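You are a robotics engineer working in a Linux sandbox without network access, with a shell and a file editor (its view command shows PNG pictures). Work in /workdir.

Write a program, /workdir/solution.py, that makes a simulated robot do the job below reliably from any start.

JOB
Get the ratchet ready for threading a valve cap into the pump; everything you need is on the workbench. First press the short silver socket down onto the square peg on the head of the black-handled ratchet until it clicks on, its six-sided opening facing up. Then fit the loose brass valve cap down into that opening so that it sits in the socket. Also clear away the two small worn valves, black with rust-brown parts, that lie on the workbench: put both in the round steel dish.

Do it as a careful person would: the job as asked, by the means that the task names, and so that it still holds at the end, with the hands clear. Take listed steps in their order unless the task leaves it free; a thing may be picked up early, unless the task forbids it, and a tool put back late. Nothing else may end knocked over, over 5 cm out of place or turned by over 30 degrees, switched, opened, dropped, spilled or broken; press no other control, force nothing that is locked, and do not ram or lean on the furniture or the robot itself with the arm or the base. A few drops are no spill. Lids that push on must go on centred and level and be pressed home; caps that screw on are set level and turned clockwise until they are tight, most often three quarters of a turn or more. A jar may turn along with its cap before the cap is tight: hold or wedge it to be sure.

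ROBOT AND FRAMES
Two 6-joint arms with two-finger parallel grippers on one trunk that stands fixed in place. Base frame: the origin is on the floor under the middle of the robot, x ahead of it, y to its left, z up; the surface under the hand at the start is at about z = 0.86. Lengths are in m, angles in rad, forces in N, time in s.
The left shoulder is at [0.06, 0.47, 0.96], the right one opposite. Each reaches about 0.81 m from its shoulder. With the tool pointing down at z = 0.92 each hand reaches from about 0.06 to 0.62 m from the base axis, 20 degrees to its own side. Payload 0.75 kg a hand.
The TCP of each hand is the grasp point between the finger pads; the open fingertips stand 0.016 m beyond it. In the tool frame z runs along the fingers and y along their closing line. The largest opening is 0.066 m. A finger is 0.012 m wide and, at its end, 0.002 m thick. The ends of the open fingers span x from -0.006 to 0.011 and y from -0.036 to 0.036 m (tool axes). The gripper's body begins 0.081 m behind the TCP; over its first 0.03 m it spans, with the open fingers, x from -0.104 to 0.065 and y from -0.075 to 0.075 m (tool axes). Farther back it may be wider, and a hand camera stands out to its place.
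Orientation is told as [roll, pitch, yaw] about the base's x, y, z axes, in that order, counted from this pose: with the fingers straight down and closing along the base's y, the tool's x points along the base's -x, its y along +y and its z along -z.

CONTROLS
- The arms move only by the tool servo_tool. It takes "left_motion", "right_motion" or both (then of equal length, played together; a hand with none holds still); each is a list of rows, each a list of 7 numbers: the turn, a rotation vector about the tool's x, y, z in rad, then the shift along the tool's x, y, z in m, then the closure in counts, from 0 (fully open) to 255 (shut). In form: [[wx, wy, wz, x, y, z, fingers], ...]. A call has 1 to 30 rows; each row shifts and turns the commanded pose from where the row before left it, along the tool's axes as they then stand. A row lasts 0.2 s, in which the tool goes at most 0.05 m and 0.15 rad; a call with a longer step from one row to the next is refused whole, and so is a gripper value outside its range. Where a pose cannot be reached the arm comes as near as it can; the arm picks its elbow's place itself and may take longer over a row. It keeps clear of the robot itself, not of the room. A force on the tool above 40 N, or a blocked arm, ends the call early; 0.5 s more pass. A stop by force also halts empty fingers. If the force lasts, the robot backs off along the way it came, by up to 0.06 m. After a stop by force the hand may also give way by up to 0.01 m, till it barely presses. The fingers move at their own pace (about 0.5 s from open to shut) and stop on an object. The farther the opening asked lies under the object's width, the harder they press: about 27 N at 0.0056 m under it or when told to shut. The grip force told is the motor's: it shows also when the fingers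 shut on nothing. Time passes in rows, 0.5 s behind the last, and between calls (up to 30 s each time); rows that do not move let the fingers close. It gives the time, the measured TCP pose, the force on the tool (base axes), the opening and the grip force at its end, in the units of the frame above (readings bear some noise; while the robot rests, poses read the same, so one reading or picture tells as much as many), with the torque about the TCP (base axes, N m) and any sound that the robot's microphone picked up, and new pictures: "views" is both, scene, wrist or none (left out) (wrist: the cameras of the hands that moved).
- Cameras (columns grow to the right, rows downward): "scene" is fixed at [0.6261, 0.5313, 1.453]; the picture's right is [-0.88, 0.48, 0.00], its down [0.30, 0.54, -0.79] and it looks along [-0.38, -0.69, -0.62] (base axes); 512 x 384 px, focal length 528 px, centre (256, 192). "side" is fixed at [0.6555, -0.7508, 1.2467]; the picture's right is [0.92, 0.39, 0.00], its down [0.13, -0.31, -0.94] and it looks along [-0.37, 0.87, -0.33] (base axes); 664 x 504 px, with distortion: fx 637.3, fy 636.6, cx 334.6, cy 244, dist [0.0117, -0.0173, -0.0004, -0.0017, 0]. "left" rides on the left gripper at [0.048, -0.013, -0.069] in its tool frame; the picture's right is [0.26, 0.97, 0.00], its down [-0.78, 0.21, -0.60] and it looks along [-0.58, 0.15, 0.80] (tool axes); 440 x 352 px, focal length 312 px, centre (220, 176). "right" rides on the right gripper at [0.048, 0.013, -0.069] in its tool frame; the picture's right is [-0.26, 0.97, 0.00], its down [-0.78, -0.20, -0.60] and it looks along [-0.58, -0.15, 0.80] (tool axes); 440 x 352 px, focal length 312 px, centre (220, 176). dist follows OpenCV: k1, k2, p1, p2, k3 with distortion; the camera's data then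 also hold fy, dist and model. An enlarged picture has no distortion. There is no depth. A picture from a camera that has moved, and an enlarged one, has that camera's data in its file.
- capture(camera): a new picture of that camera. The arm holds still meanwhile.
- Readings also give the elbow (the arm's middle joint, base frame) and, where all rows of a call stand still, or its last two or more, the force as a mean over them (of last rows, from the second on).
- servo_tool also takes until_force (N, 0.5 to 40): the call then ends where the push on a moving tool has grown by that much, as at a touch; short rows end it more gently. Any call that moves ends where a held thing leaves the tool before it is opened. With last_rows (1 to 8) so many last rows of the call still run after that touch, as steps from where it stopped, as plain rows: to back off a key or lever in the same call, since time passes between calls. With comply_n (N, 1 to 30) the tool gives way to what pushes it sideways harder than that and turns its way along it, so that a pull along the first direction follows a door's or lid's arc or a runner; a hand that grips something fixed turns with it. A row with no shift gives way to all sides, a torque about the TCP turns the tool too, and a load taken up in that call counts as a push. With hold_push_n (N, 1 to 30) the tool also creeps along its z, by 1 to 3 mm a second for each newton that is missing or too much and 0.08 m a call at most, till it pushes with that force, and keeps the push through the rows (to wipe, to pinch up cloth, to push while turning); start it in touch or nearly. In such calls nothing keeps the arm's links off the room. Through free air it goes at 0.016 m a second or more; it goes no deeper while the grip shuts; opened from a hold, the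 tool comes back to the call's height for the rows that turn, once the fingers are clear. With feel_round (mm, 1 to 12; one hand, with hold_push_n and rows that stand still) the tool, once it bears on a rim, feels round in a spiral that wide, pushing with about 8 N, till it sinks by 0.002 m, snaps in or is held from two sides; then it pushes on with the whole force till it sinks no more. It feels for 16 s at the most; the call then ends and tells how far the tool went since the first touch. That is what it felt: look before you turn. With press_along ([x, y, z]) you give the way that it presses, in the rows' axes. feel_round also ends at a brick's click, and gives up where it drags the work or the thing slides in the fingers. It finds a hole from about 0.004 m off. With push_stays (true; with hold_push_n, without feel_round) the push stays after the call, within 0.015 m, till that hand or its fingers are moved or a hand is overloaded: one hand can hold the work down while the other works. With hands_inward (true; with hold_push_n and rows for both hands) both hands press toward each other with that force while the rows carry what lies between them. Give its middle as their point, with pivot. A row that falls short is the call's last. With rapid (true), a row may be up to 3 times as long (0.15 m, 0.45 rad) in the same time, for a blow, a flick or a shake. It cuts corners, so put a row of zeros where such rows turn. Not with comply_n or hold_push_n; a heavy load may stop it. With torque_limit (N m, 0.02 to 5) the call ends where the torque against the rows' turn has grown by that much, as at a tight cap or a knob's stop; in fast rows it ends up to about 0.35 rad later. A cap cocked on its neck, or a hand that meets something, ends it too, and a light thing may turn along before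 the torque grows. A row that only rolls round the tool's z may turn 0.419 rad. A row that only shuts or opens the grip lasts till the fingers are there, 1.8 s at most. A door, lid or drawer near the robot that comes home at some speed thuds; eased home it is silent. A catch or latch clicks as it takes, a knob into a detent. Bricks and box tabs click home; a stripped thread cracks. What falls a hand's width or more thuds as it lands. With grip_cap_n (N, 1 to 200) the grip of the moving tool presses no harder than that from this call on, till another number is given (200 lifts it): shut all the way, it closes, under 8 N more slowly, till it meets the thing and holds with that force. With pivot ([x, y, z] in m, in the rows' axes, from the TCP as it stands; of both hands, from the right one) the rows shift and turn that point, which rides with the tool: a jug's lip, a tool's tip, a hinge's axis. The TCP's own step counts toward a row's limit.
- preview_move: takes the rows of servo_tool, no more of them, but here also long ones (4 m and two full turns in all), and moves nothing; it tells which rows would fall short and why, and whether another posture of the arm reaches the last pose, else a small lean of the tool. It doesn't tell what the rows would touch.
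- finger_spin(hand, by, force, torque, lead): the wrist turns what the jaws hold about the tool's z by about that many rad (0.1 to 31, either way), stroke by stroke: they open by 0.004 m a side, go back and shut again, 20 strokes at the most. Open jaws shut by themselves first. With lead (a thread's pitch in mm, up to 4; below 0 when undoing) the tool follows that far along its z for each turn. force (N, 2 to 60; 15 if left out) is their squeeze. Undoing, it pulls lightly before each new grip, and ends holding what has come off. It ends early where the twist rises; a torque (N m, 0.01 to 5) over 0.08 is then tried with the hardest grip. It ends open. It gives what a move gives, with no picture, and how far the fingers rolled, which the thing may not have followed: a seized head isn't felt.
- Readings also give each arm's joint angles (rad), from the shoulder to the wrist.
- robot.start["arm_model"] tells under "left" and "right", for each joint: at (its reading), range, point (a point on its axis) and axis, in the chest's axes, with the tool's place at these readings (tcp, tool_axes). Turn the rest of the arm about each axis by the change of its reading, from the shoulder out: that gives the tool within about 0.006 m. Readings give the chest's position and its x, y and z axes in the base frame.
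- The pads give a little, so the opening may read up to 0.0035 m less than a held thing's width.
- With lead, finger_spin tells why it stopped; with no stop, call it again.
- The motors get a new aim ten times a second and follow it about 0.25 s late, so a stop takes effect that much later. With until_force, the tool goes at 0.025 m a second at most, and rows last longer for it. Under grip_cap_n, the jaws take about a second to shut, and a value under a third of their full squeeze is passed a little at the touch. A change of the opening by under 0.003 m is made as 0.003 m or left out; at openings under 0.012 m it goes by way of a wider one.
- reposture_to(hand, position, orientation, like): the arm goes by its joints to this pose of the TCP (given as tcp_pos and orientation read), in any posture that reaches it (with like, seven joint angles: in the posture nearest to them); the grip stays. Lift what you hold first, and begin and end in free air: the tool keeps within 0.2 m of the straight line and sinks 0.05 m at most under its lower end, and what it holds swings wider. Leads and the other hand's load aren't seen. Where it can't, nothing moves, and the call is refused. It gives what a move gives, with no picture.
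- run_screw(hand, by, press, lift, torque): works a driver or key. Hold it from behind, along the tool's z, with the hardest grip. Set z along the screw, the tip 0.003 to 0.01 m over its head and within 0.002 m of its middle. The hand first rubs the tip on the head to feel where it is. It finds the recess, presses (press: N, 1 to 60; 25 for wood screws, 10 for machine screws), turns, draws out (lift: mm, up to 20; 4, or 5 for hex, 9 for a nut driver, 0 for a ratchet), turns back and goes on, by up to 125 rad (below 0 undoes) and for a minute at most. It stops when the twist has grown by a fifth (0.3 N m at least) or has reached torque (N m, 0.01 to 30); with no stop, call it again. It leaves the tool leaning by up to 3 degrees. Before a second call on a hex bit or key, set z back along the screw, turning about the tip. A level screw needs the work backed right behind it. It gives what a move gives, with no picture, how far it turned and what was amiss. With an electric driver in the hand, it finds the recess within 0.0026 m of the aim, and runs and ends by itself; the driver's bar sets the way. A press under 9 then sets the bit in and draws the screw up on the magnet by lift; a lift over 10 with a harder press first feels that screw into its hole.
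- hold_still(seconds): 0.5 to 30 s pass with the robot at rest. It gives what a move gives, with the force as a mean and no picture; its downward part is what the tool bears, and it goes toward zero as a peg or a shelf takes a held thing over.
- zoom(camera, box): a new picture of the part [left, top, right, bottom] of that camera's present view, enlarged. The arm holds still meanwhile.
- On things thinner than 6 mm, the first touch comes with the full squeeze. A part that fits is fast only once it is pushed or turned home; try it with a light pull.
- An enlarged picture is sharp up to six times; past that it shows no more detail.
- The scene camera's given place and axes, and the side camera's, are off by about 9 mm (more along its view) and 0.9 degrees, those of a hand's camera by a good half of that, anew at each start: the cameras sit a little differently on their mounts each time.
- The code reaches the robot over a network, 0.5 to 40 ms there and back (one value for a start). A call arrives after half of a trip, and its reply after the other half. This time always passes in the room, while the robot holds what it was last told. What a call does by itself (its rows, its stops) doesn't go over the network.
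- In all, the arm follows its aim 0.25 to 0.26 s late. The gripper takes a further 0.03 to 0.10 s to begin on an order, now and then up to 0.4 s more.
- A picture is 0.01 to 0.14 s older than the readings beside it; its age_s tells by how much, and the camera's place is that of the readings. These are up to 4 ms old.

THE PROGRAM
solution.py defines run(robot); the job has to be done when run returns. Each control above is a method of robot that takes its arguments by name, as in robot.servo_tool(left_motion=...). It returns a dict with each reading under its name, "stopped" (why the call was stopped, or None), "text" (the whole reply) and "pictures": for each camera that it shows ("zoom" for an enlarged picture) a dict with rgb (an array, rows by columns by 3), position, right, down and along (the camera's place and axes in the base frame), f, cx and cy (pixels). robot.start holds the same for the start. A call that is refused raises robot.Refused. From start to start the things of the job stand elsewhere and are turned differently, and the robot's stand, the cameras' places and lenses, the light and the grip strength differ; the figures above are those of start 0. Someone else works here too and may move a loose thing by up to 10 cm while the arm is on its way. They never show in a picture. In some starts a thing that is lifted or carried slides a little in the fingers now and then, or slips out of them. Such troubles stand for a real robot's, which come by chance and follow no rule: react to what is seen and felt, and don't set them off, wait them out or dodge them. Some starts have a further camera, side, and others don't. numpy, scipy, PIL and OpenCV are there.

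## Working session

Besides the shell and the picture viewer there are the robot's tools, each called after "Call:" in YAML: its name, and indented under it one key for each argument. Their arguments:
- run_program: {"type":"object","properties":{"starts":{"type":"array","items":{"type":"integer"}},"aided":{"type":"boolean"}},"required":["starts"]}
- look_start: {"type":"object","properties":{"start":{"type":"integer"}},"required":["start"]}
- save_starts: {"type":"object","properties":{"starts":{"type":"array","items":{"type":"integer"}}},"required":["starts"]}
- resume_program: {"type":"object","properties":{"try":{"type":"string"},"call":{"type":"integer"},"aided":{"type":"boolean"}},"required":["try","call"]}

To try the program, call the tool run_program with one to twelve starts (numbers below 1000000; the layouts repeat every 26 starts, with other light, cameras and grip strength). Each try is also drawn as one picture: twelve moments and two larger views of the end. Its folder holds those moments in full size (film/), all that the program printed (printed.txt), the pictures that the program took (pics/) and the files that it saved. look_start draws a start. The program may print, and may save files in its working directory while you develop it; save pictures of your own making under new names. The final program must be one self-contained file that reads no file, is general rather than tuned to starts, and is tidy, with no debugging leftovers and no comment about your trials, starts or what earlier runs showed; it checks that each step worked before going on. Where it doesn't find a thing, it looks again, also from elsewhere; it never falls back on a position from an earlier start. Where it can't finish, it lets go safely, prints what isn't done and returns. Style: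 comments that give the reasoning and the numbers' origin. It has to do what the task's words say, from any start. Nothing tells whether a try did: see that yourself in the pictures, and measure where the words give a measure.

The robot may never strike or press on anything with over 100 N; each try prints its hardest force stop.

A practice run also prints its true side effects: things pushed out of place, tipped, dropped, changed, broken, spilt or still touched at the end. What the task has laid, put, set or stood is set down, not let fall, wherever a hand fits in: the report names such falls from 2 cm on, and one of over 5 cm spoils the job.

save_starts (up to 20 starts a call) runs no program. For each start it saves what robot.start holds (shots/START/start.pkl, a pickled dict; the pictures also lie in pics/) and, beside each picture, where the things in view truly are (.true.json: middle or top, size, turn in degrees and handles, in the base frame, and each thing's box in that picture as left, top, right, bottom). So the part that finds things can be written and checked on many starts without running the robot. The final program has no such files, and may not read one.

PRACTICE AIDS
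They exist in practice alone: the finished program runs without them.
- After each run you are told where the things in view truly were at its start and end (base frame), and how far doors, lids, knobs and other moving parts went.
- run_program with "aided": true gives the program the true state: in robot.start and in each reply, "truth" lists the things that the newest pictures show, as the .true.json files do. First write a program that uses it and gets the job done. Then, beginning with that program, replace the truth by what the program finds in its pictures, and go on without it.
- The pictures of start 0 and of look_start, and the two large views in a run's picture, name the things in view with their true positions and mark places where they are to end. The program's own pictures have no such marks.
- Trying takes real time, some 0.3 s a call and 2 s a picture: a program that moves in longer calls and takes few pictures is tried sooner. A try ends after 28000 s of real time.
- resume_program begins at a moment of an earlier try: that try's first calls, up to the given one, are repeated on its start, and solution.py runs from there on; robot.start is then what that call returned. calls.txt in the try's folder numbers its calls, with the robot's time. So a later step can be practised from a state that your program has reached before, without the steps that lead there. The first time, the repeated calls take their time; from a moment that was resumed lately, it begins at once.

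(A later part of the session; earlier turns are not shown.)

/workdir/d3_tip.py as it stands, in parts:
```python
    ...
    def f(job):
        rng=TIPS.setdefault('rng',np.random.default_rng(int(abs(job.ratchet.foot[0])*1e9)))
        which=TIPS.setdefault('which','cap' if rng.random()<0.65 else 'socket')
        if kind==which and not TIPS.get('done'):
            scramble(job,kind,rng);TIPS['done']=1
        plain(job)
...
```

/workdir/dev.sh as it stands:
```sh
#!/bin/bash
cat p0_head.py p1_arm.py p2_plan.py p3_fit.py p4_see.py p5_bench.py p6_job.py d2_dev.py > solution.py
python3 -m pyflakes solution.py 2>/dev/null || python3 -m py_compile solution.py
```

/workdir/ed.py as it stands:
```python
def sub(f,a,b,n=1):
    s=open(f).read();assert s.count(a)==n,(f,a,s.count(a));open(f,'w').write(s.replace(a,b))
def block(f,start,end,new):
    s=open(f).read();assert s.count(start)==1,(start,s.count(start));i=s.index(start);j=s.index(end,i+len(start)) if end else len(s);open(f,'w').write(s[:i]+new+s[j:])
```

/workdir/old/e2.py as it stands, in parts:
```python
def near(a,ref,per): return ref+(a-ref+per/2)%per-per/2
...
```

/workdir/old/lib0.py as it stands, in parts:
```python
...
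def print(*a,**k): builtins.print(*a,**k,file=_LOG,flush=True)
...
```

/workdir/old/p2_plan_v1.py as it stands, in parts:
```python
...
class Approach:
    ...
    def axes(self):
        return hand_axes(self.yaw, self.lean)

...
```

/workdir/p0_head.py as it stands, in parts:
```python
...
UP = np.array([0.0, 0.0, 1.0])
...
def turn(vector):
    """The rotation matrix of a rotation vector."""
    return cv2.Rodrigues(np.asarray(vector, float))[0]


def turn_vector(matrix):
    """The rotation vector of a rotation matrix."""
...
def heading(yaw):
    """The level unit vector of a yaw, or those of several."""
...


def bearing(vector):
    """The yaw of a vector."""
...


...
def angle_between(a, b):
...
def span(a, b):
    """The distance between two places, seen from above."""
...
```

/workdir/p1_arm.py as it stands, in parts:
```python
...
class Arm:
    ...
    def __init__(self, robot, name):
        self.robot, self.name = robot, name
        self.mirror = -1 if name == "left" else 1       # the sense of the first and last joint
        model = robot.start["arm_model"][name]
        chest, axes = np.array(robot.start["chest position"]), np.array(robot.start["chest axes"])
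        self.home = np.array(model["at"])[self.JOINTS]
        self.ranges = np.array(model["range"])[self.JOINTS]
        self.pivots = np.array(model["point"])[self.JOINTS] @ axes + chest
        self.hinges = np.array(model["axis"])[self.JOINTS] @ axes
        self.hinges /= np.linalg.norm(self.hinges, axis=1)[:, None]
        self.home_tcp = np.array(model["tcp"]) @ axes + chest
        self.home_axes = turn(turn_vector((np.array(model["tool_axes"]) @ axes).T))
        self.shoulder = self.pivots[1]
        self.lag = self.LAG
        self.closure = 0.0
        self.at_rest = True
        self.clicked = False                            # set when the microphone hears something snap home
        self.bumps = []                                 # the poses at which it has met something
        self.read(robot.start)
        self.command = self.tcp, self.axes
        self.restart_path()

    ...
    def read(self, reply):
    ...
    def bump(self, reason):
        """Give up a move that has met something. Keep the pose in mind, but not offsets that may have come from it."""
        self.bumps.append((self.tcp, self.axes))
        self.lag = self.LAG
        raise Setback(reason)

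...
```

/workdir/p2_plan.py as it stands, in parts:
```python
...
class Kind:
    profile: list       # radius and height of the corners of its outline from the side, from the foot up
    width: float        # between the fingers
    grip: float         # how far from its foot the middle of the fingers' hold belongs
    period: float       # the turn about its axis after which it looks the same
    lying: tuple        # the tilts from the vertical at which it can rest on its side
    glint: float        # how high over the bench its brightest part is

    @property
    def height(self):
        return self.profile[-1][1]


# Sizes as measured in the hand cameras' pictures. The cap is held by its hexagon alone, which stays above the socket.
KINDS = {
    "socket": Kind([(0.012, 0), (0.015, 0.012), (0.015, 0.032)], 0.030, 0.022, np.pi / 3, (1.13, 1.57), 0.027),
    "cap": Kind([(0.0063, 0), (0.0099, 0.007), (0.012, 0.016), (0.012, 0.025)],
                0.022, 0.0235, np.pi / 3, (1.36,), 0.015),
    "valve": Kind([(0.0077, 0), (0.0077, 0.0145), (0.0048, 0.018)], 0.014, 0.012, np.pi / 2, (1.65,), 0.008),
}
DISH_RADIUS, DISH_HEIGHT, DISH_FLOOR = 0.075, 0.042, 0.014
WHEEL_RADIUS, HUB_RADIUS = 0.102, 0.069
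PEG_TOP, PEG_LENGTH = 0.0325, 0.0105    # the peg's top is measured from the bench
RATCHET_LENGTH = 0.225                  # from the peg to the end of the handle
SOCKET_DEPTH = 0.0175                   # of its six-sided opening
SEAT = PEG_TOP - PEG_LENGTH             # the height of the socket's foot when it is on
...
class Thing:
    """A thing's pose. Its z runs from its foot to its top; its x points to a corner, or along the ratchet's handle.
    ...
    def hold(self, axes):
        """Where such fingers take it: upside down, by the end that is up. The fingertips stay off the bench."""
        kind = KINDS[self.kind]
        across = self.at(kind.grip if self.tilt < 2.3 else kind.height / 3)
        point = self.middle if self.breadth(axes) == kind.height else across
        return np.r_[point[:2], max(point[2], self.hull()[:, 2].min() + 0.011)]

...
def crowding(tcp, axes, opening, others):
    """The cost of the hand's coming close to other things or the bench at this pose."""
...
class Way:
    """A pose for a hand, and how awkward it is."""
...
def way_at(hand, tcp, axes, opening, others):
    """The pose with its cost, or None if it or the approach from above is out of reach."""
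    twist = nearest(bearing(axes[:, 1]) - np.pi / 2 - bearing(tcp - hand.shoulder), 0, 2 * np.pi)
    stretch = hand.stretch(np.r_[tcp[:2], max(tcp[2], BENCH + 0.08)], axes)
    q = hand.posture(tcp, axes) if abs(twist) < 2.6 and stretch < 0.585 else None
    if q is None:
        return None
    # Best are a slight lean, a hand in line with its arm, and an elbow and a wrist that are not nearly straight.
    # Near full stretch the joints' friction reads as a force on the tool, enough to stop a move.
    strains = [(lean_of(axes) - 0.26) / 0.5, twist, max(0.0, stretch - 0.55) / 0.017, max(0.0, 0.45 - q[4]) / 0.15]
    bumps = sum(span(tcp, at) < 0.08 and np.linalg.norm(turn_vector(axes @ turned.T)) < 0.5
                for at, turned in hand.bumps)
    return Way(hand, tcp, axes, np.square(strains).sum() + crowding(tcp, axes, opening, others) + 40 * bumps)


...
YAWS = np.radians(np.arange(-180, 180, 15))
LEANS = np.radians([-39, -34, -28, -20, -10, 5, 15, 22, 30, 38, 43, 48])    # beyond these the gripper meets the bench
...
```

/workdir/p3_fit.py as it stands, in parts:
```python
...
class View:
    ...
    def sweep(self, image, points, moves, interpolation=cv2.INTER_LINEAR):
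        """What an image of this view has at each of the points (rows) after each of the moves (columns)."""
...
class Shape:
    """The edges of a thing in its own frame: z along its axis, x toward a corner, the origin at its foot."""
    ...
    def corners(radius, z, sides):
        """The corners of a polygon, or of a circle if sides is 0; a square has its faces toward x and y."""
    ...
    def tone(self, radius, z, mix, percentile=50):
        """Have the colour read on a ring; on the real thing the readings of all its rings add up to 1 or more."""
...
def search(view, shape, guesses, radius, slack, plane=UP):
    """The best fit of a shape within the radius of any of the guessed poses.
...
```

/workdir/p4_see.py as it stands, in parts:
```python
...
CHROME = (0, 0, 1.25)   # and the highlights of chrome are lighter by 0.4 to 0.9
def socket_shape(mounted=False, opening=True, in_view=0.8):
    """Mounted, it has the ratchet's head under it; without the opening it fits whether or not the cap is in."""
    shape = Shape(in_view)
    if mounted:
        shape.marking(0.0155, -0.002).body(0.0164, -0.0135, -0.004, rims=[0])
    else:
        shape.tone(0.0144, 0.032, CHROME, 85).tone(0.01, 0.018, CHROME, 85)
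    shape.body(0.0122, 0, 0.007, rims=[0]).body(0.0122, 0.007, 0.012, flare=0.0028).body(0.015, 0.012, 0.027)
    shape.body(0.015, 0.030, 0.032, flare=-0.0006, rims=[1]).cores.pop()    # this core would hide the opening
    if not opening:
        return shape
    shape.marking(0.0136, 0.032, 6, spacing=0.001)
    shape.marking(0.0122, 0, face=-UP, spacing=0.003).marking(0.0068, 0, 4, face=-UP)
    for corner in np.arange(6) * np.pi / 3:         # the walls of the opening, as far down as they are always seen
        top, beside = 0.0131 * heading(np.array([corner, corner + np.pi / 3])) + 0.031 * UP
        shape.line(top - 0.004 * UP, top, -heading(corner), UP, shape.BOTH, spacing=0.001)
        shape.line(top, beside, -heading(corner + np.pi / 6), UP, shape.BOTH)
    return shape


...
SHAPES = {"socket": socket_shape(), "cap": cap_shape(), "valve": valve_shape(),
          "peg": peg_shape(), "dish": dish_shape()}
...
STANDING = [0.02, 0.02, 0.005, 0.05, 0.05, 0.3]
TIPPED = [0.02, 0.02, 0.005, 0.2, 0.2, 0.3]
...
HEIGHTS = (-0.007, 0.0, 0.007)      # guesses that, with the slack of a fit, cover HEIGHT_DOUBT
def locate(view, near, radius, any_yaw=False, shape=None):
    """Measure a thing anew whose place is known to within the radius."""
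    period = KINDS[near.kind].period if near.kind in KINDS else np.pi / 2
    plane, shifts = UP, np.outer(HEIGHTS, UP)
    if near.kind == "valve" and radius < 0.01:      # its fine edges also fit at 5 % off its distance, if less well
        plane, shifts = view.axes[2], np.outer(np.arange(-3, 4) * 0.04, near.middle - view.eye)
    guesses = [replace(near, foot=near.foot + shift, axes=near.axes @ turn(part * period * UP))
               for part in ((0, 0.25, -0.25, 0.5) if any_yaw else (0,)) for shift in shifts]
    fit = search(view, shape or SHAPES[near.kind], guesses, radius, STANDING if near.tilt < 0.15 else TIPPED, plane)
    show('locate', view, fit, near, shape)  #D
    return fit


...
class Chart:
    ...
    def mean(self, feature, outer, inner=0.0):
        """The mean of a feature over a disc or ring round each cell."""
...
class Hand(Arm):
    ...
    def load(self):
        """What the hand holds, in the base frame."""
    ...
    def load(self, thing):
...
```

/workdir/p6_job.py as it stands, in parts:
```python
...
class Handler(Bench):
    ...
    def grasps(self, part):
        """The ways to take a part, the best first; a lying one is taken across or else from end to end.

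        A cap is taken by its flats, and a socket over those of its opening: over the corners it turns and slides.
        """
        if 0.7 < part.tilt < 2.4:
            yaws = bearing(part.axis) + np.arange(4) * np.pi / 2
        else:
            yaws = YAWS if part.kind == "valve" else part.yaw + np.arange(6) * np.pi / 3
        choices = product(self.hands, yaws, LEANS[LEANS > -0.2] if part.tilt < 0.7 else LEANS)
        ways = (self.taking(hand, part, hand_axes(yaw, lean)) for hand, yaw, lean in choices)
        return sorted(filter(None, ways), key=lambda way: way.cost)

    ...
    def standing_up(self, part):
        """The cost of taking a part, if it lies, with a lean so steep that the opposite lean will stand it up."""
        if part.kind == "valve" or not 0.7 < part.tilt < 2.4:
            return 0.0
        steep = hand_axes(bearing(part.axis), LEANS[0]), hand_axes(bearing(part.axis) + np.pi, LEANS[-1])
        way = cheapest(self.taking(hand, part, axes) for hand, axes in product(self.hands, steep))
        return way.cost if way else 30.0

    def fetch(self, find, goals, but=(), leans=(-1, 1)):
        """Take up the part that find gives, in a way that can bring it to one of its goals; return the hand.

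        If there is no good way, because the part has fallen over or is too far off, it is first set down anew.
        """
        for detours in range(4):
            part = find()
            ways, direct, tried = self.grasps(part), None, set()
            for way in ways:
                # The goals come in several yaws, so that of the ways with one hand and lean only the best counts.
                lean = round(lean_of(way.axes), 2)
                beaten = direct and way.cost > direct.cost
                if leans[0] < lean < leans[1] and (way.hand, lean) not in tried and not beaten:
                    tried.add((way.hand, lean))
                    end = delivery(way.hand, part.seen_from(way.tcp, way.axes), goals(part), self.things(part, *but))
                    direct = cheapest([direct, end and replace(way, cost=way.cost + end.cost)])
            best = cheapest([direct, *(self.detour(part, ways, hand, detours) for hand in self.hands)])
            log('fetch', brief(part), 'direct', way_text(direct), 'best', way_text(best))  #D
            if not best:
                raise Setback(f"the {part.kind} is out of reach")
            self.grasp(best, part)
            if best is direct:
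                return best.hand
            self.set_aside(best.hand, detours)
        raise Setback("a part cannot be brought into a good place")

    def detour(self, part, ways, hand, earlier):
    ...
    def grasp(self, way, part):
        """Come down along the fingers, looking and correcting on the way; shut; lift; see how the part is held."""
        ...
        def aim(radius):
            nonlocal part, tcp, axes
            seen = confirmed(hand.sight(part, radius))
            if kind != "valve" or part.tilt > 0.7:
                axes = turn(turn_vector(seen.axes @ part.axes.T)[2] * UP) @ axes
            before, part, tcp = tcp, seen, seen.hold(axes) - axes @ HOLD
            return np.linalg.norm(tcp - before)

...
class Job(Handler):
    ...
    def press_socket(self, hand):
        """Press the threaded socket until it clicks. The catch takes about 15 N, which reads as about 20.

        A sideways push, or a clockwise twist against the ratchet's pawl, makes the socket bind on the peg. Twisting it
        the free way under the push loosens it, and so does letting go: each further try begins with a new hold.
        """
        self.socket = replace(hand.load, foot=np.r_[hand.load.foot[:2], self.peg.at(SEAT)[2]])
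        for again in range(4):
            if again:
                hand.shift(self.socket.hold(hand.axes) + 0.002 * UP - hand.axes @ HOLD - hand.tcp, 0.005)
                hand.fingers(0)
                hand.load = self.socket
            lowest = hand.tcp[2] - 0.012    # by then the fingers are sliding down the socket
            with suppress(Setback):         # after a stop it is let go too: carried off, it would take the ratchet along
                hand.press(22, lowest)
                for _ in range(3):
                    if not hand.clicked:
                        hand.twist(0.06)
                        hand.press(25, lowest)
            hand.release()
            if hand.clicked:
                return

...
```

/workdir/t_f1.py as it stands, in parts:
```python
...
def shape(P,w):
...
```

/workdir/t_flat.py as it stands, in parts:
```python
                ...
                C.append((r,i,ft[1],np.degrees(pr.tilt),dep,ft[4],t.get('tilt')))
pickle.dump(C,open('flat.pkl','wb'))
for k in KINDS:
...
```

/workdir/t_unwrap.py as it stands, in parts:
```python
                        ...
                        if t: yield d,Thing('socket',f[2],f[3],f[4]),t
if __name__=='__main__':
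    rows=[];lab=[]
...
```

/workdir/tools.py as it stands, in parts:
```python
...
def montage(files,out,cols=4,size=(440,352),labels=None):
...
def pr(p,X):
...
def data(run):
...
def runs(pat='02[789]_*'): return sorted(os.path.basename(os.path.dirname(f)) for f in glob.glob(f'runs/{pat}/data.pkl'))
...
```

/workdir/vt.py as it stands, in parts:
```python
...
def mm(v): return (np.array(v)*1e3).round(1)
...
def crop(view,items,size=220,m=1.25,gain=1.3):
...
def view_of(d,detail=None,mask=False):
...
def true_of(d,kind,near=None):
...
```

```bash
cd /workdir && cat > t_flat2.py <<'E'
exec(open('vt.py').read())
import sys,time
from multiprocessing import Pool
C=pickle.load(open('flat.pkl','rb'))
C=[c for c in C if (c[4]<30 and (c[2]!='valve' and (c[3]>40 or c[5]<0.6))) or (c[3]>40 and c[5]<0.45)]
def new(view,near,radius,any_yaw,mode):
    period=KINDS[near.kind].period
    ray=near.middle-view.eye
    n=3
    step=(0.006+radius/2)/n
    plane,shifts=view.axes[2],np.outer(np.arange(-n,n+1)*step,ray/np.linalg.norm(ray))
    guesses=[replace(near,foot=near.foot+shift,axes=near.axes@turn(part*period*UP)) for part in ((0,.25,-.25,.5) if any_yaw else (0,)) for shift in shifts]
    return search(view,SHAPES[near.kind],guesses,max(radius,mode),STANDING if near.tilt<0.15 else TIPPED,plane)
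def work(r):
    D=data(r);out=[]
    for c in C:
        if c[0]!=r: continue
        d=D[c[1]];v=view_of(d);ft=[f for f in d['fits'] if f[0]=='locate' and f[1]==c[2]][0];pr=Thing(ft[1],ft[5],ft[6])
        half=176*312/d['pic']['f'];doubt=half*d['depth']/312-0.024;radius=0.025 if doubt>0.012 or half>175 else 0.006
        t=true_of(d,c[2],pr.foot);t0=time.time()
        fs=[new(v,pr,radius,False,0),new(v,pr,radius,True,0)]
        out.append((d['id'],c[2],round(c[3]),round(c[4]),radius,round(c[5],2),[round(f.score,2) for f in fs],mm(Thing(ft[1],ft[2],ft[3]).middle-t['centre']).round(),mm(fs[1].middle-t['centre']).round(),round(time.time()-t0,1)))
    return out
if __name__=='__main__':
    R=sum(Pool(2).map(work,sorted({c[0] for c in C})),[])
    pickle.dump(R,open('flat2.pkl','wb'))
    S=np.array([[r[5],*r[6]] for r in R]);print(len(R),(S<0.4).sum(0),S.mean(0))
    for r in R:
        if min(r[5],*r[6])<0.45 or max(r[6])<r[5]-0.05: print(*r)
E
time python3 t_flat2.py
```

```text
130 [27 11 11] [0.52 0.56 0.59]
062s146#262 cap 78 13 0.025 0.38 [0.65, 0.65] [ 1. 36. -4.] [-14.   2. -12.] 0.4
062s146#277 cap 78 86 0.025 0.41 [0.6, 0.6] [ 4. -5. -8.] [  7. -10.   5.] 0.5
062s146#279 cap 71 84 0.006 0.33 [0.33, 0.33] [-2.  5.  2.] [13. -5. -2.] 0.1
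062s146#280 cap 72 87 0.006 0.35 [0.35, 0.36] [-2.  3. -6.] [-2.  3. -4.] 0.1
064s169#15 socket 3 24 0.006 0.43 [0.66, 0.66] [-8. -9. -7.] [-8. -5. -4.] 0.1
064s172#99 cap 176 24 0.025 0.39 [0.72, 0.72] [-6. 36. -4.] [-16.   5. -15.] 0.6
064s172#103 cap 168 13 0.006 0.43 [0.58, 0.58] [-20.  -1. -10.] [-16.  -2.  -9.] 0.1
065s174#26 socket 96 55 0.025 0.4 [0.33, 0.39] [-7. -4. -1.] [-6. -4. -0.] 0.7
065s174#27 socket 95 50 0.006 0.42 [0.41, 0.41] [-3.  1.  4.] [-7. -4. -2.] 0.1
065s177#37 cap 2 19 0.006 0.43 [0.42, 0.44] [-4.  8.  3.] [-0. 13.  0.] 0.1
069s169#15 socket 3 24 0.006 0.44 [0.66, 0.66] [-8. -8. -7.] [-8. -4. -5.] 0.1
069s169#29 socket 89 22 0.025 0.41 [0.49, 0.64] [-2. -2. -2.] [-3.  2. -4.] 0.9
069s169#30 socket 86 22 0.006 0.39 [0.47, 0.63] [-3. -2. -2.] [-3.  2. -4.] 0.1
069s169#31 socket 86 10 0.006 0.41 [0.45, 0.63] [-3. -0. -3.] [-3.  3. -4.] 0.1
069s179#62 socket 87 68 0.025 0.32 [0.41, 0.52] [10. -7. 12.] [  2.  -6. -12.] 0.9
069s179#63 socket 87 68 0.006 0.33 [0.4, 0.42] [10. -7. 12.] [ 6. -8.  3.] 0.1
069s179#75 socket 92 68 0.025 0.37 [0.43, 0.5] [  1.  -6. -11.] [  2.  -6. -11.] 0.8
069s179#76 socket 90 70 0.006 0.42 [0.46, 0.52] [  1.  -6. -12.] [  1.  -6. -12.] 0.1
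069s179#77 socket 90 68 0.006 0.43 [0.43, 0.52] [  1.  -6. -12.] [  1.  -6. -12.] 0.1
069s181#78 socket 92 52 0.025 0.41 [0.42, 0.51] [ 5. -4.  3.] [ 5. -4.  3.] 0.9
069s181#94 socket 89 10 0.006 0.36 [0.61, 0.61] [-18.   4.  -2.] [-12.  -3.  -6.] 0.1
069s181#110 socket 89 10 0.006 0.26 [0.46, 0.59] [-12.   0.  -2.] [-11.  -4.  -6.] 0.1
069s181#122 socket 91 22 0.025 0.31 [0.48, 0.48] [-14.   6.  -4.] [-9.  1. -8.] 0.7
069s181#126 socket 89 10 0.006 0.34 [0.61, 0.61] [-18.   4.  -2.] [-11.  -4.  -6.] 0.1
069s181#142 socket 89 11 0.006 0.38 [0.59, 0.59] [-18.   4.  -2.] [-12.  -4.  -6.] 0.1
069s181#158 socket 89 11 0.006 0.3 [0.42, 0.59] [-16.  -0.  -2.] [-11.  -3.  -6.] 0.1
069s181#170 socket 92 21 0.025 0.3 [0.5, 0.5] [-14.   6.  -3.] [-10.   1.  -8.] 0.8
069s181#171 socket 91 27 0.006 0.34 [0.5, 0.5] [-13.   5.  -5.] [-9.  1. -8.] 0.1
069s181#187 socket 89 9 0.006 0.36 [0.61, 0.61] [-18.   4.  -2.] [-12.  -3.  -6.] 0.1
069s181#203 socket 89 9 0.006 0.26 [0.44, 0.61] [-14.   1.  -2.] [-12.  -4.  -6.] 0.1
069s182#31 socket 177 25 0.025 0.4 [0.46, 0.36] [-30. -16.   9.] [-10. -18.  -7.] 0.5
069s182#44 socket 176 25 0.025 0.36 [0.34, 0.33] [ 0. -4.  2.] [17. 18. 23.] 0.5
069s182#45 socket 177 23 0.006 0.31 [0.31, 0.31] [-0. -6.  9.] [ -2. -11.  -1.] 0.1
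069s182#60 socket 177 28 0.025 0.34 [0.37, 0.38] [-17. -19.   3.] [-14. -15.   5.] 0.5
069s182#73 socket 176 29 0.025 0.34 [0.35, 0.34] [-10.  -9.   6.] [ 9. 13. 27.] 0.5
069s182#74 socket 176 24 0.006 0.29 [0.33, 0.32] [-17. -16.  -1.] [-7. -6. 11.] 0.1
069s182#89 socket 177 25 0.025 0.3 [0.34, 0.39] [-0. -3.  2.] [ -4. -20.  -7.] 0.5
069s182#90 socket 176 25 0.006 0.32 [0.35, 0.35] [ -2. -10.   3.] [-4. -5.  4.] 0.1
069s182#120 socket 178 14 0.006 0.37 [0.39, 0.46] [-1. -1.  6.] [  0. -11.  -0.] 0.1
069s182#150 socket 178 15 0.006 0.41 [0.41, 0.42] [ -1. -11.  -0.] [-2. -8.  2.] 0.1
069s182#160 socket 91 10 0.006 0.36 [0.66, 0.66] [ 1. -5. -0.] [-1. -1.  1.] 0.2
real	0m30.032s
user	0m42.749s
sys	0m3.545s
```

```bash
cd /workdir && cat > t_inv.py <<'E'
exec(open('vt.py').read())
import copy
D=data('069_start182');S=copy.copy(SHAPES['socket']);S.tones=[]
out=[]
for i in (30,31,44,45,60,73,89,120,150):
    d=D[i];v=view_of(d);ft=d['fits'][0];near=Thing(ft[1],ft[5],ft[6]);ray=near.middle-v.eye
    g=[replace(near,foot=near.foot+k*0.006*ray/np.linalg.norm(ray),axes=near.axes@turn(p*np.pi/3*UP)) for k in range(-3,4) for p in (0,.25,-.25,.5)]
    f=search(v,S,g,0.025,TIPPED,v.axes[2]);t=true_of(d,'socket')
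    rd=[np.percentile(v.sweep(v.tone_map,ring@f.axes.T+f.foot,np.zeros((1,3)))@mix,pc,axis=0)[0] for ring,mix,pc in SHAPES['socket'].tones+[(Shape.corners(0.0095,0,24),np.float32(CHROME),85)]]
    print(i,round(f.score,2),mm(f.middle-t['centre']),np.round(rd,2))
    out.append(crop(v,[f],330,1.5))
montage(out,'m.png',5,(330,330))
E
python3 t_inv.py
```

```text
30 0.67 [ 4.4 -5.1  2.6] [0.34 1.1  1.1 ]
31 0.58 [-0.7 -4.1 -1.6] [0.03 0.55 1.11]
44 0.59 [ 0.3 -3.8 -1.6] [0.07 0.66 1.1 ]
45 0.63 [ 0.3 -3.4 -1.5] [-0.1   0.62  0.88]
60 0.52 [-0.6 -4.3 -1. ] [0.16 0.49 1.16]
73 0.57 [-0.5 -4.2 -1.2] [0.03 0.51 1.22]
89 0.66 [ 0.8 -0.8 -0.2] [0.  0.6 1.1]
120 0.55 [-0.8 -4.5  0.1] [-0.2   0.85  1.25]
150 0.65 [-0.9 -2.8  0.4] [-0.26  0.87  1.19]
```

View /workdir/m.png

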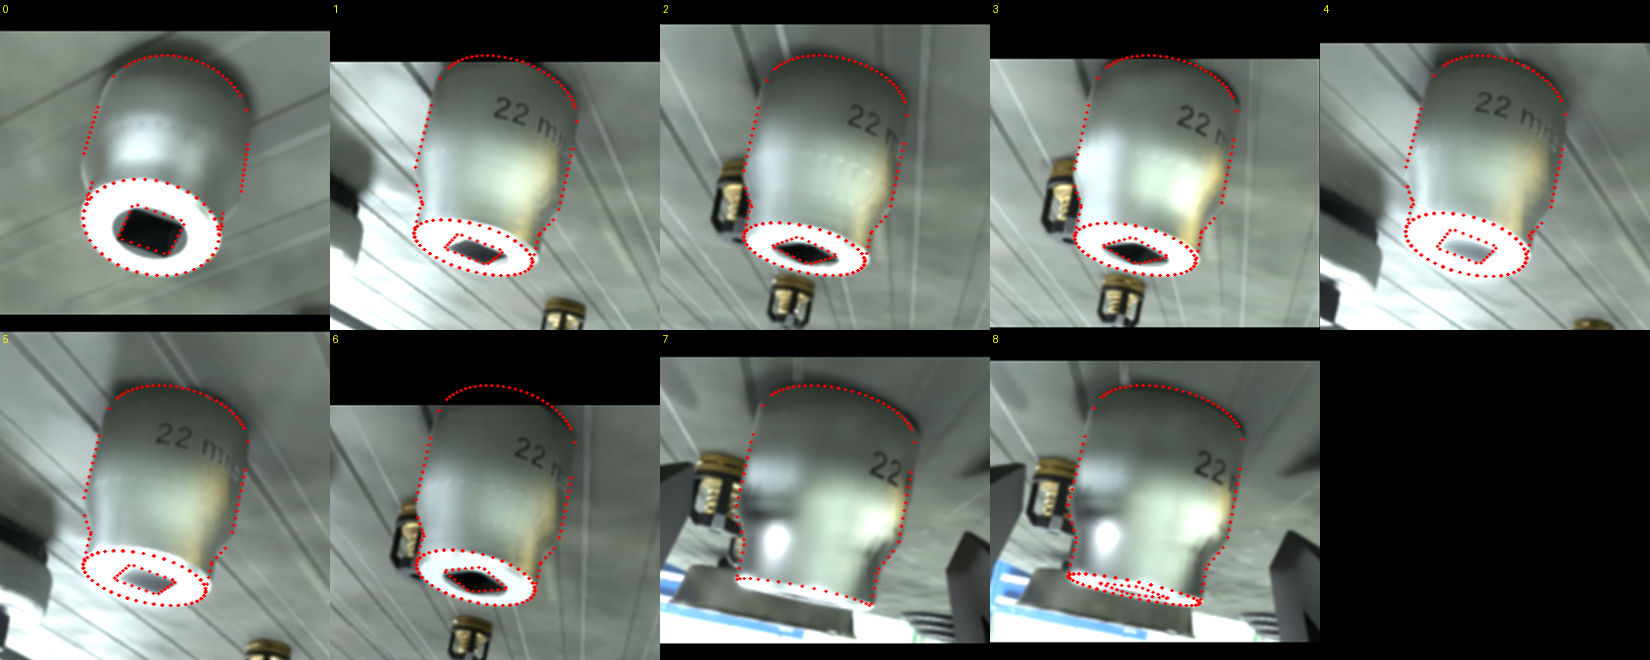

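```bash
cd /workdir && cat > t_tone4.py <<'E'
exec(open('vt.py').read())
import glob
from multiprocessing import Pool
rings=SHAPES['socket'].tones[:2]+[(Shape.corners(0.0095,0,24),np.float32(CHROME),85)]
def work(r):
    out=[]
    for d in data(r):
        for ft in d['fits']:
            if ft[1]=='socket' and ft[7] is None and d.get('truth') and ft[0] in('locate','identify','load'):
                f=Thing(*ft[1:4]);t=true_of(d,'socket')
                if not t: continue
                v=view_of(d);ok=np.linalg.norm(f.middle-t['centre'])<0.02 and ft[4]>0.45
                rd=[np.percentile(v.sweep(v.tone_map,ring@f.axes.T+f.foot,np.zeros((1,3)))@mix,pc,axis=0)[0] for ring,mix,pc in rings]
                off=[np.percentile(v.sweep(v.tone_map,ring@f.axes.T+f.foot,0.04*heading(np.arange(4)*1.57))@mix,pc,axis=0) for ring,mix,pc in rings]
                out.append((ok,np.degrees(f.tilt),ft[0]=='load',*rd,np.median(sum(off[:2])),np.median(sum(off))))
    return out
if __name__=='__main__':
    R=np.array(sum(Pool(2).map(work,runs('06[3-9]_*')),[]));R=R[R[:,0]>0]
    for lo,hi in((0,40),(40,140),(140,181)):
      for ld in (0,1):
        g=R[(R[:,1]>=lo)&(R[:,1]<hi)&(R[:,2]==ld)]
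        if len(g): print(lo,ld,len(g),'two',np.percentile(g[:,3:5].sum(1),[0,2,10,50]),'three',np.percentile(g[:,3:6].sum(1),[0,2,10,50]),'foot',np.percentile(g[:,5],[0,10,50]),'beside',np.percentile(g[:,6],[50,90]),np.percentile(g[:,7],[50,90]))
E
python3 t_tone4.py
```

```text
0 0 367 two [1.32 1.56 1.75 2.06] three [1.06 1.45 1.69 2.41] foot [-0.41 -0.1   0.2 ] beside [0.15 0.36] [0.27 0.61]
0 1 253 two [0.93 1.03 1.17 1.59] three [1.11 1.26 1.6  2.13] foot [-0.25  0.16  0.54] beside [0.09 0.36] [0.21 0.5 ]
40 0 193 two [1.17 1.56 1.76 2.2 ] three [1.33 1.67 2.09 2.84] foot [-0.6  -0.18  0.84] beside [0.16 0.39] [0.29 0.65]
40 1 51 two [1.15 1.17 1.36 2.08] three [0.97 1.59 1.92 2.6 ] foot [-0.33 -0.05  0.41] beside [0.17 0.53] [0.23 0.69]
140 0 22 two [0.86 0.9  1.   1.33] three [1.78 1.79 1.86 2.44] foot [0.78 0.96 1.09] beside [0.08 0.25] [0.23 0.45]
140 1 1 two [1.09 1.09 1.09 1.09] three [2.28 2.28 2.28 2.28] foot [1.18 1.18 1.18] beside [0.5 0.5] [0.65 0.65]
```

```bash
cd /workdir && python3 - <<'E'
from ed import *
sub('p4_see.py','''        shape.tone(0.0144, 0.032, CHROME, 85).tone(0.01, 0.018, CHROME, 85)
''','''        shape.tone(0.0144, 0.032, CHROME, 85).tone(0.01, 0.018, CHROME, 85).tone(0.0095, 0, CHROME, 85)
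''')
block('p4_see.py','    plane, shifts = UP, np.outer(HEIGHTS, UP)\n','    fit = search(view, shape or','''    plane, shifts, ray = UP, np.outer(HEIGHTS, UP), near.middle - view.eye
    # In a flat view the height tells little of the distance, and a valve's fine edges also fit at 5 % off it.
    if (near.kind in KINDS and angle_between(ray / np.linalg.norm(ray), -UP) > 1.05) or (near.kind == "valve" and radius < 0.01):
        plane, shifts = view.axes[2], np.outer(np.arange(-3, 4) * 0.04, ray)
    spins = (0, 0.25, -0.25, 0.5) if any_yaw or not near.upright else (0,)     # a fallen part's spin seldom shows
    guesses = [replace(near, foot=near.foot + shift, axes=near.axes @ turn(part * period * UP))
               for part in spins for shift in shifts]
''')
sub('p4_see.py','''    if (near.kind in KINDS and angle_between(ray / np.linalg.norm(ray), -UP) > 1.05) or (near.kind == "valve" and radius < 0.01):
''','''    flat = near.kind in KINDS and -ray[2] < 0.5 * np.linalg.norm(ray)
    if flat or (near.kind == "valve" and radius < 0.01):
''')
sub('p2_plan.py','''    @property
    def middle(self):''','''    @property
    def upright(self):
        return self.tilt < 0.7

    @property
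    def lying(self):
        return 0.7 < self.tilt < 2.4

    @property
    def keyed(self):
        """The yaw that the fingers have to keep to, or None: that of a lying part's axis or a standing one's corner."""
        if self.lying:
            return bearing(self.axis)
        return self.yaw if self.upright and self.kind != "valve" else None

    @property
    def middle(self):''')
sub('p2_plan.py','self.at(kind.grip if self.tilt < 2.3 else kind.height / 3)','self.at(kind.grip if self.upright or self.lying else kind.height / 3)')
sub('p2_plan.py','''    bumps = sum(span(tcp, at) < 0.08 and np.linalg.norm(turn_vector(axes @ turned.T)) < 0.5
                for at, turned in hand.bumps)
    return Way(hand, tcp, axes, np.square(strains).sum() + crowding(tcp, axes, opening, others) + 40 * bumps)
''','''    mishaps = sum(cost for at, turned, cost in hand.mishaps
                  if span(tcp, at) < 0.08 and np.linalg.norm(turn_vector(axes @ turned.T)) < 0.5)
    return Way(hand, tcp, axes, np.square(strains).sum() + crowding(tcp, axes, opening, others) + mishaps)
''')
sub('p1_arm.py','self.bumps = []                                 # the poses at which it has met something','self.mishaps = []                               # poses at which something went wrong, and the cost of a repeat')
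sub('p1_arm.py','self.bumps.append((self.tcp, self.axes))','self.mishaps.append((self.tcp, self.axes, 40))')
block('p6_job.py','        if 0.7 < part.tilt < 2.4:\n            yaws = bearing','        ways = (self.taking','''        steps = 4 if part.lying else 6
        yaws = YAWS if part.keyed is None else part.keyed + np.arange(steps) * 2 * np.pi / steps
        choices = product(self.hands, yaws, LEANS[LEANS > -0.2] if part.upright else LEANS)
''')
sub('p6_job.py','if part.kind == "valve" or not 0.7 < part.tilt < 2.4:','if part.kind == "valve" or not part.lying:')
sub('p6_job.py','''            if kind != "valve" or part.tilt > 0.7:
                axes = turn(turn_vector(seen.axes @ part.axes.T)[2] * UP) @ axes
''','''            if None not in (part.keyed, seen.keyed):
                axes = turn((seen.keyed - part.keyed) * UP) @ axes
''')
sub('p6_job.py','''            self.grasp(best, part)
''','''            try:
                self.grasp(best, part)
            except Setback:     # it may be chance; but if it happens again, another way gets its turn
                best.hand.mishaps.append((best.tcp, best.axes, 5))
                raise
''')
sub('p6_job.py','''# after a stop it is let go too: carried off, it would take the ratchet along''','''# it is let go after a stop, too: carried off, it would drag the ratchet''')
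E
grep -n "tilt [<>] 0.7" p*.py | cut -c1-150; sed -i -E 's/(socket|cap|part)\.tilt < 0\.7/\1.upright/' p6_job.py; ./dev.sh; awk 'length>120 && !/#D$/' p*.py; for r in 182:71 181:286; do awk -v t=${r#*:} '$2>t-2.5 && $2<t+2' runs/069_start${r%:*}/calls.txt; done
```

```text
p2_plan.py:59:        return self.tilt < 0.7
p6_job.py:141:            takers, reach = (finishers, 0.54) if part.tilt < 0.7 or part.kind == "valve" else ([hand], 0.42)
p6_job.py:289:        while socket.tilt < 0.7 and votes.max() < 8 and len(eyes) < 3:
p6_job.py:305:            yaws = np.arange(4) * np.pi / 2 - self.keys[rank] if socket.tilt < 0.7 else []
p6_job.py:386:            yaws = np.arange(6) * np.pi / 3 if cap.tilt < 0.7 else []
56 69.7 s servo_tool
57 70.6 s servo_tool
58 71.3 s servo_tool
238 283.8 s servo_tool
239 286.0 s servo_tool
240 286.7 s servo_tool
```

Call:
resume_program:
  try: "069_start182"
  call: 58
  aided: true

```text
start 182: the program ran to its end; ended at 418 s after 321 calls; force stops 0; side effects: none; picture: runs/070_start182/film.png
truly, at the start (base frame, m): ratchet wrench drive middle [0.36, 0.042, 0.887], turned to -0.0 degrees (shut 0.0, open 360.0); brass valve cap middle [0.516, 0.066, 0.873], turned -172.0 degrees; wrench socket middle [0.417, 0.13, 0.876], turned -42.0 degrees; worn valve middle [0.41, -0.048, 0.869], turned 50.0 degrees; steel parts dish middle [0.414, -0.218, 0.881], turned -31.0 degrees; worn valve middle [0.412, 0.04, 0.869], turned -33.0 degrees; ratchet wrench middle [0.36, 0.153, 0.874], turned -90.0 degrees; ratchet wrench reversing dial middle [0.36, 0.042, 0.863], turned to -0.0 degrees (shut 0.0, open 40.0); wheel middle [0.593, -0.084, 0.962], turned to -0.0 degrees (shut 0.0, open 360.0); off button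 middle [0.616, -0.112, 1.194], slid to -0.0 (shut 0.0, open 0.004); coupler sleeve middle [0.618, 0.218, 1.209], slid to -0.0 (shut 0.0, open 0.005); on button middle [0.616, -0.112, 1.214], slid to -0.0 (shut 0.0, open 0.004); relief valve middle [0.68, 0.061, 1.144], turned 0.0 degrees; brass blanking plug middle [0.685, 0.083, 1.208], turned 0.0 degrees; warning tag middle [0.689, -0.256, 1.099], turned to -0.0 degrees (shut 0.0, open 80.0)
truly, at the end (base frame, m): ratchet wrench drive middle [0.364, 0.04, 0.887], turned to 0.8 degrees (shut 0.0, open 360.0); brass valve cap middle [0.362, 0.039, 0.91], turned 150.0 degrees; wrench socket middle [0.364, 0.04, 0.898], turned 97.0 degrees; worn valve middle [0.402, -0.204, 0.883], turned 93.0 degrees; steel parts dish middle [0.414, -0.218, 0.881], turned -31.0 degrees; worn valve middle [0.426, -0.247, 0.883], turned -156.0 degrees; ratchet wrench middle [0.361, 0.151, 0.874], turned -89.0 degrees; coupler sleeve middle [0.618, 0.218, 1.209], slid to -0.0 (shut 0.0, open 0.005); ratchet wrench reversing dial middle [0.364, 0.04, 0.863], turned to 0.0 degrees (shut 0.0, open 40.0); flat screwdriver middle [0.552, 0.467, 0.87], turned 1.0 degrees; off button middle [0.616, -0.112, 1.194], slid to -0.0 (shut 0.0, open 0.004); on button middle [0.616, -0.112, 1.214], slid to -0.0 (shut 0.0, open 0.004); torque setting grip middle [0.449, 0.559, 0.874], turned to 0.0 degrees (shut 0.0, open 300.0); wheel middle [0.593, -0.084, 0.962], turned to -0.0 degrees (shut 0.0, open 360.0); warning tag middle [0.689, -0.256, 1.099], turned to -0.0 degrees (shut 0.0, open 80.0)
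truly, parts that move: ratchet wrench drive turns from 0 (shut) to 360 (open) degrees: -0 at the start, -0.1 to 0.8 on the way, 0.8 at the end; ratchet wrench reversing dial turns from 0 (shut) to 40 (open) degrees: -0 at the start, -0 to 0.1 on the way, 0 at the end; wheel turns from 0 (shut) to 360 (open) degrees: -0 at the start, -0 to -0 on the way, -0 at the end; off button slides from 0 (shut) to 4 (open) mm: -0 at the start, -0 to -0 on the way, -0 at the end; coupler sleeve slides from 0 (shut) to 5 (open) mm: -0 at the start, -0 to -0 on the way, -0 at the end; on button slides from 0 (shut) to 4 (open) mm: -0 at the start, -0 to -0 on the way, -0 at the end; warning tag turns from 0 (shut) to 80 (open) degrees: -0 at the start, -0 to -0 on the way, -0 at the end; pressure knob turns from 0 (shut) to 330 (open) degrees: 0 at the start, 0 to 0 on the way, 0 at the end
Done: the socket has clicked on, the cap sits in it, and both valves are in the dish.
```

Call:
resume_program:
  try: "069_start181"
  call: 240
  aided: true

```text
start 181: the program ran to its end; ended at 763 s after 428 calls; force stops 0; side effects: none; picture: runs/071_start181/film.png
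truly, at the start (base frame, m): ratchet wrench drive middle [0.31, 0.042, 0.887], turned to -0.0 degrees (shut 0.0, open 360.0); brass valve cap middle [0.261, 0.199, 0.873], turned 66.0 degrees; wrench socket middle [0.397, 0.317, 0.876], turned -3.0 degrees; worn valve middle [0.454, 0.096, 0.869], turned 119.0 degrees; steel parts dish middle [0.35, -0.109, 0.881], turned -43.0 degrees; worn valve middle [0.48, -0.045, 0.869], turned -164.0 degrees; ratchet wrench reversing dial middle [0.31, 0.042, 0.863], turned to -0.0 degrees (shut 0.0, open 40.0); ratchet wrench middle [0.31, 0.153, 0.874], turned -90.0 degrees; coupler sleeve middle [0.568, 0.218, 1.209], slid to -0.0 (shut 0.0, open 0.005); wheel middle [0.543, -0.084, 0.962], turned to -0.0 degrees (shut 0.0, open 360.0); off button middle [0.566, -0.112, 1.194], slid to -0.0 (shut 0.0, open 0.004); on button middle [0.566, -0.112, 1.214], slid to -0.0 (shut 0.0, open 0.004); flat screwdriver middle [0.502, 0.468, 0.87], turned 1.0 degrees; relief valve middle [0.63, 0.061, 1.144], turned 0.0 degrees; torque setting grip middle [0.398, 0.559, 0.874], turned to 0.0 degrees (shut 0.0, open 300.0); pressure knob middle [0.639, 0.218, 1.279], turned to 0.0 degrees (shut 0.0, open 330.0)
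truly, at the end (base frame, m): ratchet wrench drive middle [0.308, 0.041, 0.887], turned to 0.5 degrees (shut 0.0, open 360.0); brass valve cap middle [0.308, 0.041, 0.909], turned 6.0 degrees; wrench socket middle [0.308, 0.041, 0.898], turned 5.0 degrees; worn valve middle [0.342, -0.09, 0.883], turned 88.0 degrees; steel parts dish middle [0.35, -0.109, 0.881], turned -43.0 degrees; worn valve middle [0.373, -0.136, 0.883], turned 180.0 degrees; ratchet wrench middle [0.309, 0.152, 0.874], turned -91.0 degrees; coupler sleeve middle [0.568, 0.218, 1.209], slid to -0.0 (shut 0.0, open 0.005); off button middle [0.566, -0.112, 1.194], slid to -0.0 (shut 0.0, open 0.004); on button middle [0.566, -0.112, 1.214], slid to -0.0 (shut 0.0, open 0.004); flat screwdriver middle [0.502, 0.468, 0.87], turned 1.0 degrees; ratchet wrench reversing dial middle [0.308, 0.041, 0.863], turned to 0.2 degrees (shut 0.0, open 40.0); warning tag middle [0.639, -0.255, 1.099], turned to -0.0 degrees (shut 0.0, open 80.0); wheel middle [0.543, -0.084, 0.962], turned to -0.0 degrees (shut 0.0, open 360.0); pressure knob middle [0.639, 0.218, 1.279], turned to 0.0 degrees (shut 0.0, open 330.0); relief valve middle [0.63, 0.061, 1.144], turned 0.0 degrees
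truly, parts that move: ratchet wrench drive turns from 0 (shut) to 360 (open) degrees: -0 at the start, -0.1 to 0.5 on the way, 0.5 at the end; ratchet wrench reversing dial turns from 0 (shut) to 40 (open) degrees: -0 at the start, -0 to 0.3 on the way, 0.2 at the end; coupler sleeve slides from 0 (shut) to 5 (open) mm: -0 at the start, -0 to -0 on the way, -0 at the end; wheel turns from 0 (shut) to 360 (open) degrees: -0 at the start, -0 to -0 on the way, -0 at the end; off button slides from 0 (shut) to 4 (open) mm: -0 at the start, -0 to -0 on the way, -0 at the end; on button slides from 0 (shut) to 4 (open) mm: -0 at the start, -0 to -0 on the way, -0 at the end; torque setting grip turns from 0 (shut) to 300 (open) degrees: 0 at the start, 0 to 0 on the way, 0 at the end; pressure knob turns from 0 (shut) to 330 (open) degrees: 0 at the start, 0 to 0 on the way, 0 at the end
Looking again: stopped in row 4 (left hand): the held thing left the tool; the commanded pose is now the measured one.
Done: the socket has clicked on, the cap sits in it, and both valves are in the dish.
```

```bash
cd /workdir && python3 rs.py 069; python3 rs.py 070; python3 rs.py 071; for r in 070_start182 071_start181; do grep -E "fetch|aside|SETBACK|opening|votes|thread|righted|set down" runs/$r/log.txt | sed -E 's/ +/ /g; s/\. / /g' | cut -c1-150 | head -24; echo; done; grep -E "fetch|aside|SETBACK|opening|votes|thread|righted|TIP" runs/069_start179/log.txt | sed -E 's/ +/ /g; s/\. / /g' | cut -c1-150 | head -30
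```

```text
069_start169 117:TIPPED socket a T0 S V V a V V 443 END cpu 40
069_start177 T0 172:TIPPED cap a S V V a V V 413 END cpu 28
069_start179 62:the socket is not where it was a 135:stopped in row 2 (left hand): the held thing left the tool; a 236:the socket is not where it was a T0 476:TIPPED cap a a S V V V V 714 END cpu 67
069_start180 61:stopped in row 12 (left hand): the held thing left the tool 120:no tip a 197:no tip a 275:stopped in row 16 (left hand): the held thing left the tool 338:no tip a 422:no tip a 507:no tip a 593:no tip a 669:no tip a 744:no tip a V V V V 856 END cpu 88
069_start181 43:the socket is not where it was 150:TIPPED socket a a T0 286:stopped in row 6 (left hand): the held thing left the tool; a 405:the socket is not where it was 468:the socket is not where it was 526:the socket is not where it was 581:the socket is not where it was 643:the socket is not where it was 693:the socket is not where it was 745:the socket is not where it was 808:the socket is not where it was V 850:the dish is not where it was a V V V V 981 END cpu 95
069_start182 T0 71:stopped in row 1 (left hand): the held thing left the tool; 120:the socket is not where it was 171:the socket is not where it was 232:the socket is not where it was 283:the socket is not where it was 344:the socket is not where it was 396:the socket has been moved 463:the socket is not where it was 515:the socket has been moved a 626:the socket is not where it was V V V V 716 END cpu 95
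070_start182 a a T0 S V V V V 418 END cpu 30
071_start181 a a 394:stopped in row 4 (left hand): the held thing left the tool; a T0 S V V a V V 763 END cpu 43
 108 votes [ 0 -1.8 -7.4 -5.7 0 0 ]
 108 fetch socket(441,74,35 t177 y-55 s0.66) direct None best [left yaw -90 lean 48 cost 25.0]
 126 opening 0.0316
 129 aside [left yaw -60 lean -39 cost 16.4] socket(418,286,17 t93 y26 s0.62)
 144 set down [ 1.1 0.4 -4 ]
 151 votes [-1.4 -7.4 -6.4 -0.4 0 0 ]
 151 fetch socket(424,291,17 t92 y-145 s0.67) direct None best [left yaw -59 lean 48 cost 22.7]
 167 opening 0.0316
 170 aside [left yaw -30 lean -39 cost 4.7] socket(410,319,1 t4 y-178 s0.64)
 186 set down [ 5.4 1.3 -6.3]
 195 votes [26.2 3.9 -1 0 0 0.7]
 195 fetch socket(416,320,-1 t1 y2 s0.69) direct [left yaw 2 lean 15 cost 0.6] best [left yaw 2 lean 15 cost 0.6]
 212 opening 0.0273
 214 thread 0 [left yaw -18 lean 16 cost 0.4]
 250 righted 6.6 3.8 -8.0 | true -0 -0 -4 tilt 2 yaw -1
 272 fetch cap(521,62,4 t1 y9 s0.67) direct [left yaw -51 lean 38 cost 1.6] best [left yaw -51 lean 38 cost 1.6]
 283 opening 0.0208
 334 fetch valve(408,41,7 t3 y-10 s0.68) direct [right yaw -255 lean 38 cost 10.4] best [right yaw -255 lean 38 cost 10.4]
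 351 opening 0.0149
 366 set down [-3.2 -1.4 5.4]
 378 fetch valve(406,-46,9 t4 y72 s0.68) direct [right yaw 45 lean 15 cost 2.0] best [right yaw 45 lean 15 cost 2.0]
 391 opening 0.0121
 403 set down [2.4 2.4 7.1]

 320 votes [ 0 0.2 12.4 -3.9 -1.8 0 ]
 320 fetch socket(435,282,15 t92 y-79 s0.58) direct None best [left yaw 6 lean 15 cost 18.5]
 337 opening 0.0316
 339 aside [left yaw -60 lean 15 cost 12.1] socket(398,266,16 t92 y-145 s0.64)
 354 set down [ 1.4 -0.7 -2.1]
 364 votes [ 0 -2.7 -0.2 7 -0.1 0 ]
 364 fetch socket(408,271,16 t91 y28 s0.58) direct None best [left yaw -59 lean 48 cost 22.1]
 389 opening 0.0316
 391 aside [left yaw -30 lean -39 cost 4.1] socket(370,321,1 t3 y119 s0.64)
 394 SETBACK stopped in row 4 (left hand): the held thing left the tool; the commanded pose is now the measured one
 433 votes [ 0 -0.2 23.2 0.6 -2.6 0 ]
 433 fetch socket(397,271,0 t65 y166 s0.63) direct None best [left yaw -63 lean 30 cost 9.6]
 453 opening 0.0316
 455 aside [left yaw -30 lean -34 cost 2.9] socket(390,280,0 t1 y176 s0.70)
 470 set down [-0.5 -0.4 -8.5]
 494 votes [-9.3 -7.4 -8.3 8 18.1 1.9]
 494 fetch socket(393,280,1 t4 y54 s0.65) direct [left yaw -6 lean 15 cost 0.2] best [left yaw -6 lean 15 cost 0.2]
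 509 opening 0.0274
 511 thread 0 [left yaw -54 lean 13 cost 0.0]
 546 righted 3.7 4.0 -12.0 | true -0 -0 -4 tilt 4 yaw -1
 560 fetch cap(266,194,3 t3 y4 s0.68) direct [left yaw 4 lean 15 cost 1.0] best [left yaw 4 lean 15 cost 1.0]
 574 opening 0.021
 624 fetch valve(458,92,3 t4 y47 s0.70) direct [left yaw -45 lean 30 cost 3.6] best [left yaw -45 lean 30 cost 3.6]
 640 opening 0.0151

 53 votes [ 1.3 -7.4 -7.4 -7.2 -7.4 -3.2]
 53 fetch socket(452,253,-2 t3 y15 s0.70) direct [left yaw -45 lean 15 cost 0.4] best [left yaw -45 lean 15 cost 0.4]
 62 SETBACK the socket is not where it was
 112 votes [ 0.8 -8.7 -16.2 -11.7 -4.7 0 ]
 112 fetch socket(531,283,3 t3 y19 s0.72) direct [left yaw 19 lean 22 cost 116.6] best [left yaw 19 lean 48 cost 9.2]
 130 opening 0.0277
 132 aside [left yaw -0 lean 48 cost 1.6] socket(470,280,0 t0 y0 s0.70)
 135 SETBACK stopped in row 2 (left hand): the held thing left the tool; the commanded pose is now the measured one
 176 votes [ 0 -5.6 -4.9 -1.1 0 0 ]
 176 fetch socket(532,301,18 t89 y-40 s0.72) direct None best [left yaw 47 lean 48 cost 45.9]
 197 opening 0.03
 199 aside [left yaw -30 lean 22 cost 15.4] socket(317,329,17 t94 y-139 s0.45)
 229 votes [ 0 -0.4 -6.4 -6.8 -2 0 ]
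 229 fetch socket(303,334,19 t87 y-46 s0.61) direct None best [left yaw -32 lean -39 cost 22.8]
 236 SETBACK the socket is not where it was
 277 votes [ 0 -3.5 -6.8 -4.1 0 0 ]
 277 fetch socket(299,335,13 t92 y124 s0.69) direct None best [left yaw -32 lean -39 cost 15.1]
 297 opening 0.0316
 300 aside [left yaw -60 lean 48 cost 2.4] socket(369,301,1 t5 y-79 s0.57)
 341 votes [-8.4 -9 -8.7 6.8 22.6 -5 ]
 341 fetch socket(371,290,-1 t3 y32 s0.65) direct [left yaw -28 lean 15 cost 0.1] best [left yaw -28 lean 15 cost 0.1]
 357 opening 0.0273
 359 thread 0 [left yaw -53 lean 14 cost 0.0]
 393 righted 6.1 3.0 -8.9 | true 1 -1 -4 tilt 1 yaw -0
 424 opening 0.0211
 426 TIP [left yaw 20 lean -34 cost 4.1] cap(359,236,7 t72 y119 s0.58)
 462 opening 0.0242
 464 TIP [left yaw 14 lean 15 cost 2.0] cap(398,77,8 t75 y78 s0.63)
 476 SETBACK TIPPED cap
 486 fetch cap(404,96,18 t79 y80 s0.66) direct None best [left yaw 6 lean 5 cost 25.8]
```

```bash
cd /workdir && mkdir -p old/v072 && cp p*.py old/v072/ && ./dev.sh
```

```text
(no output)
```

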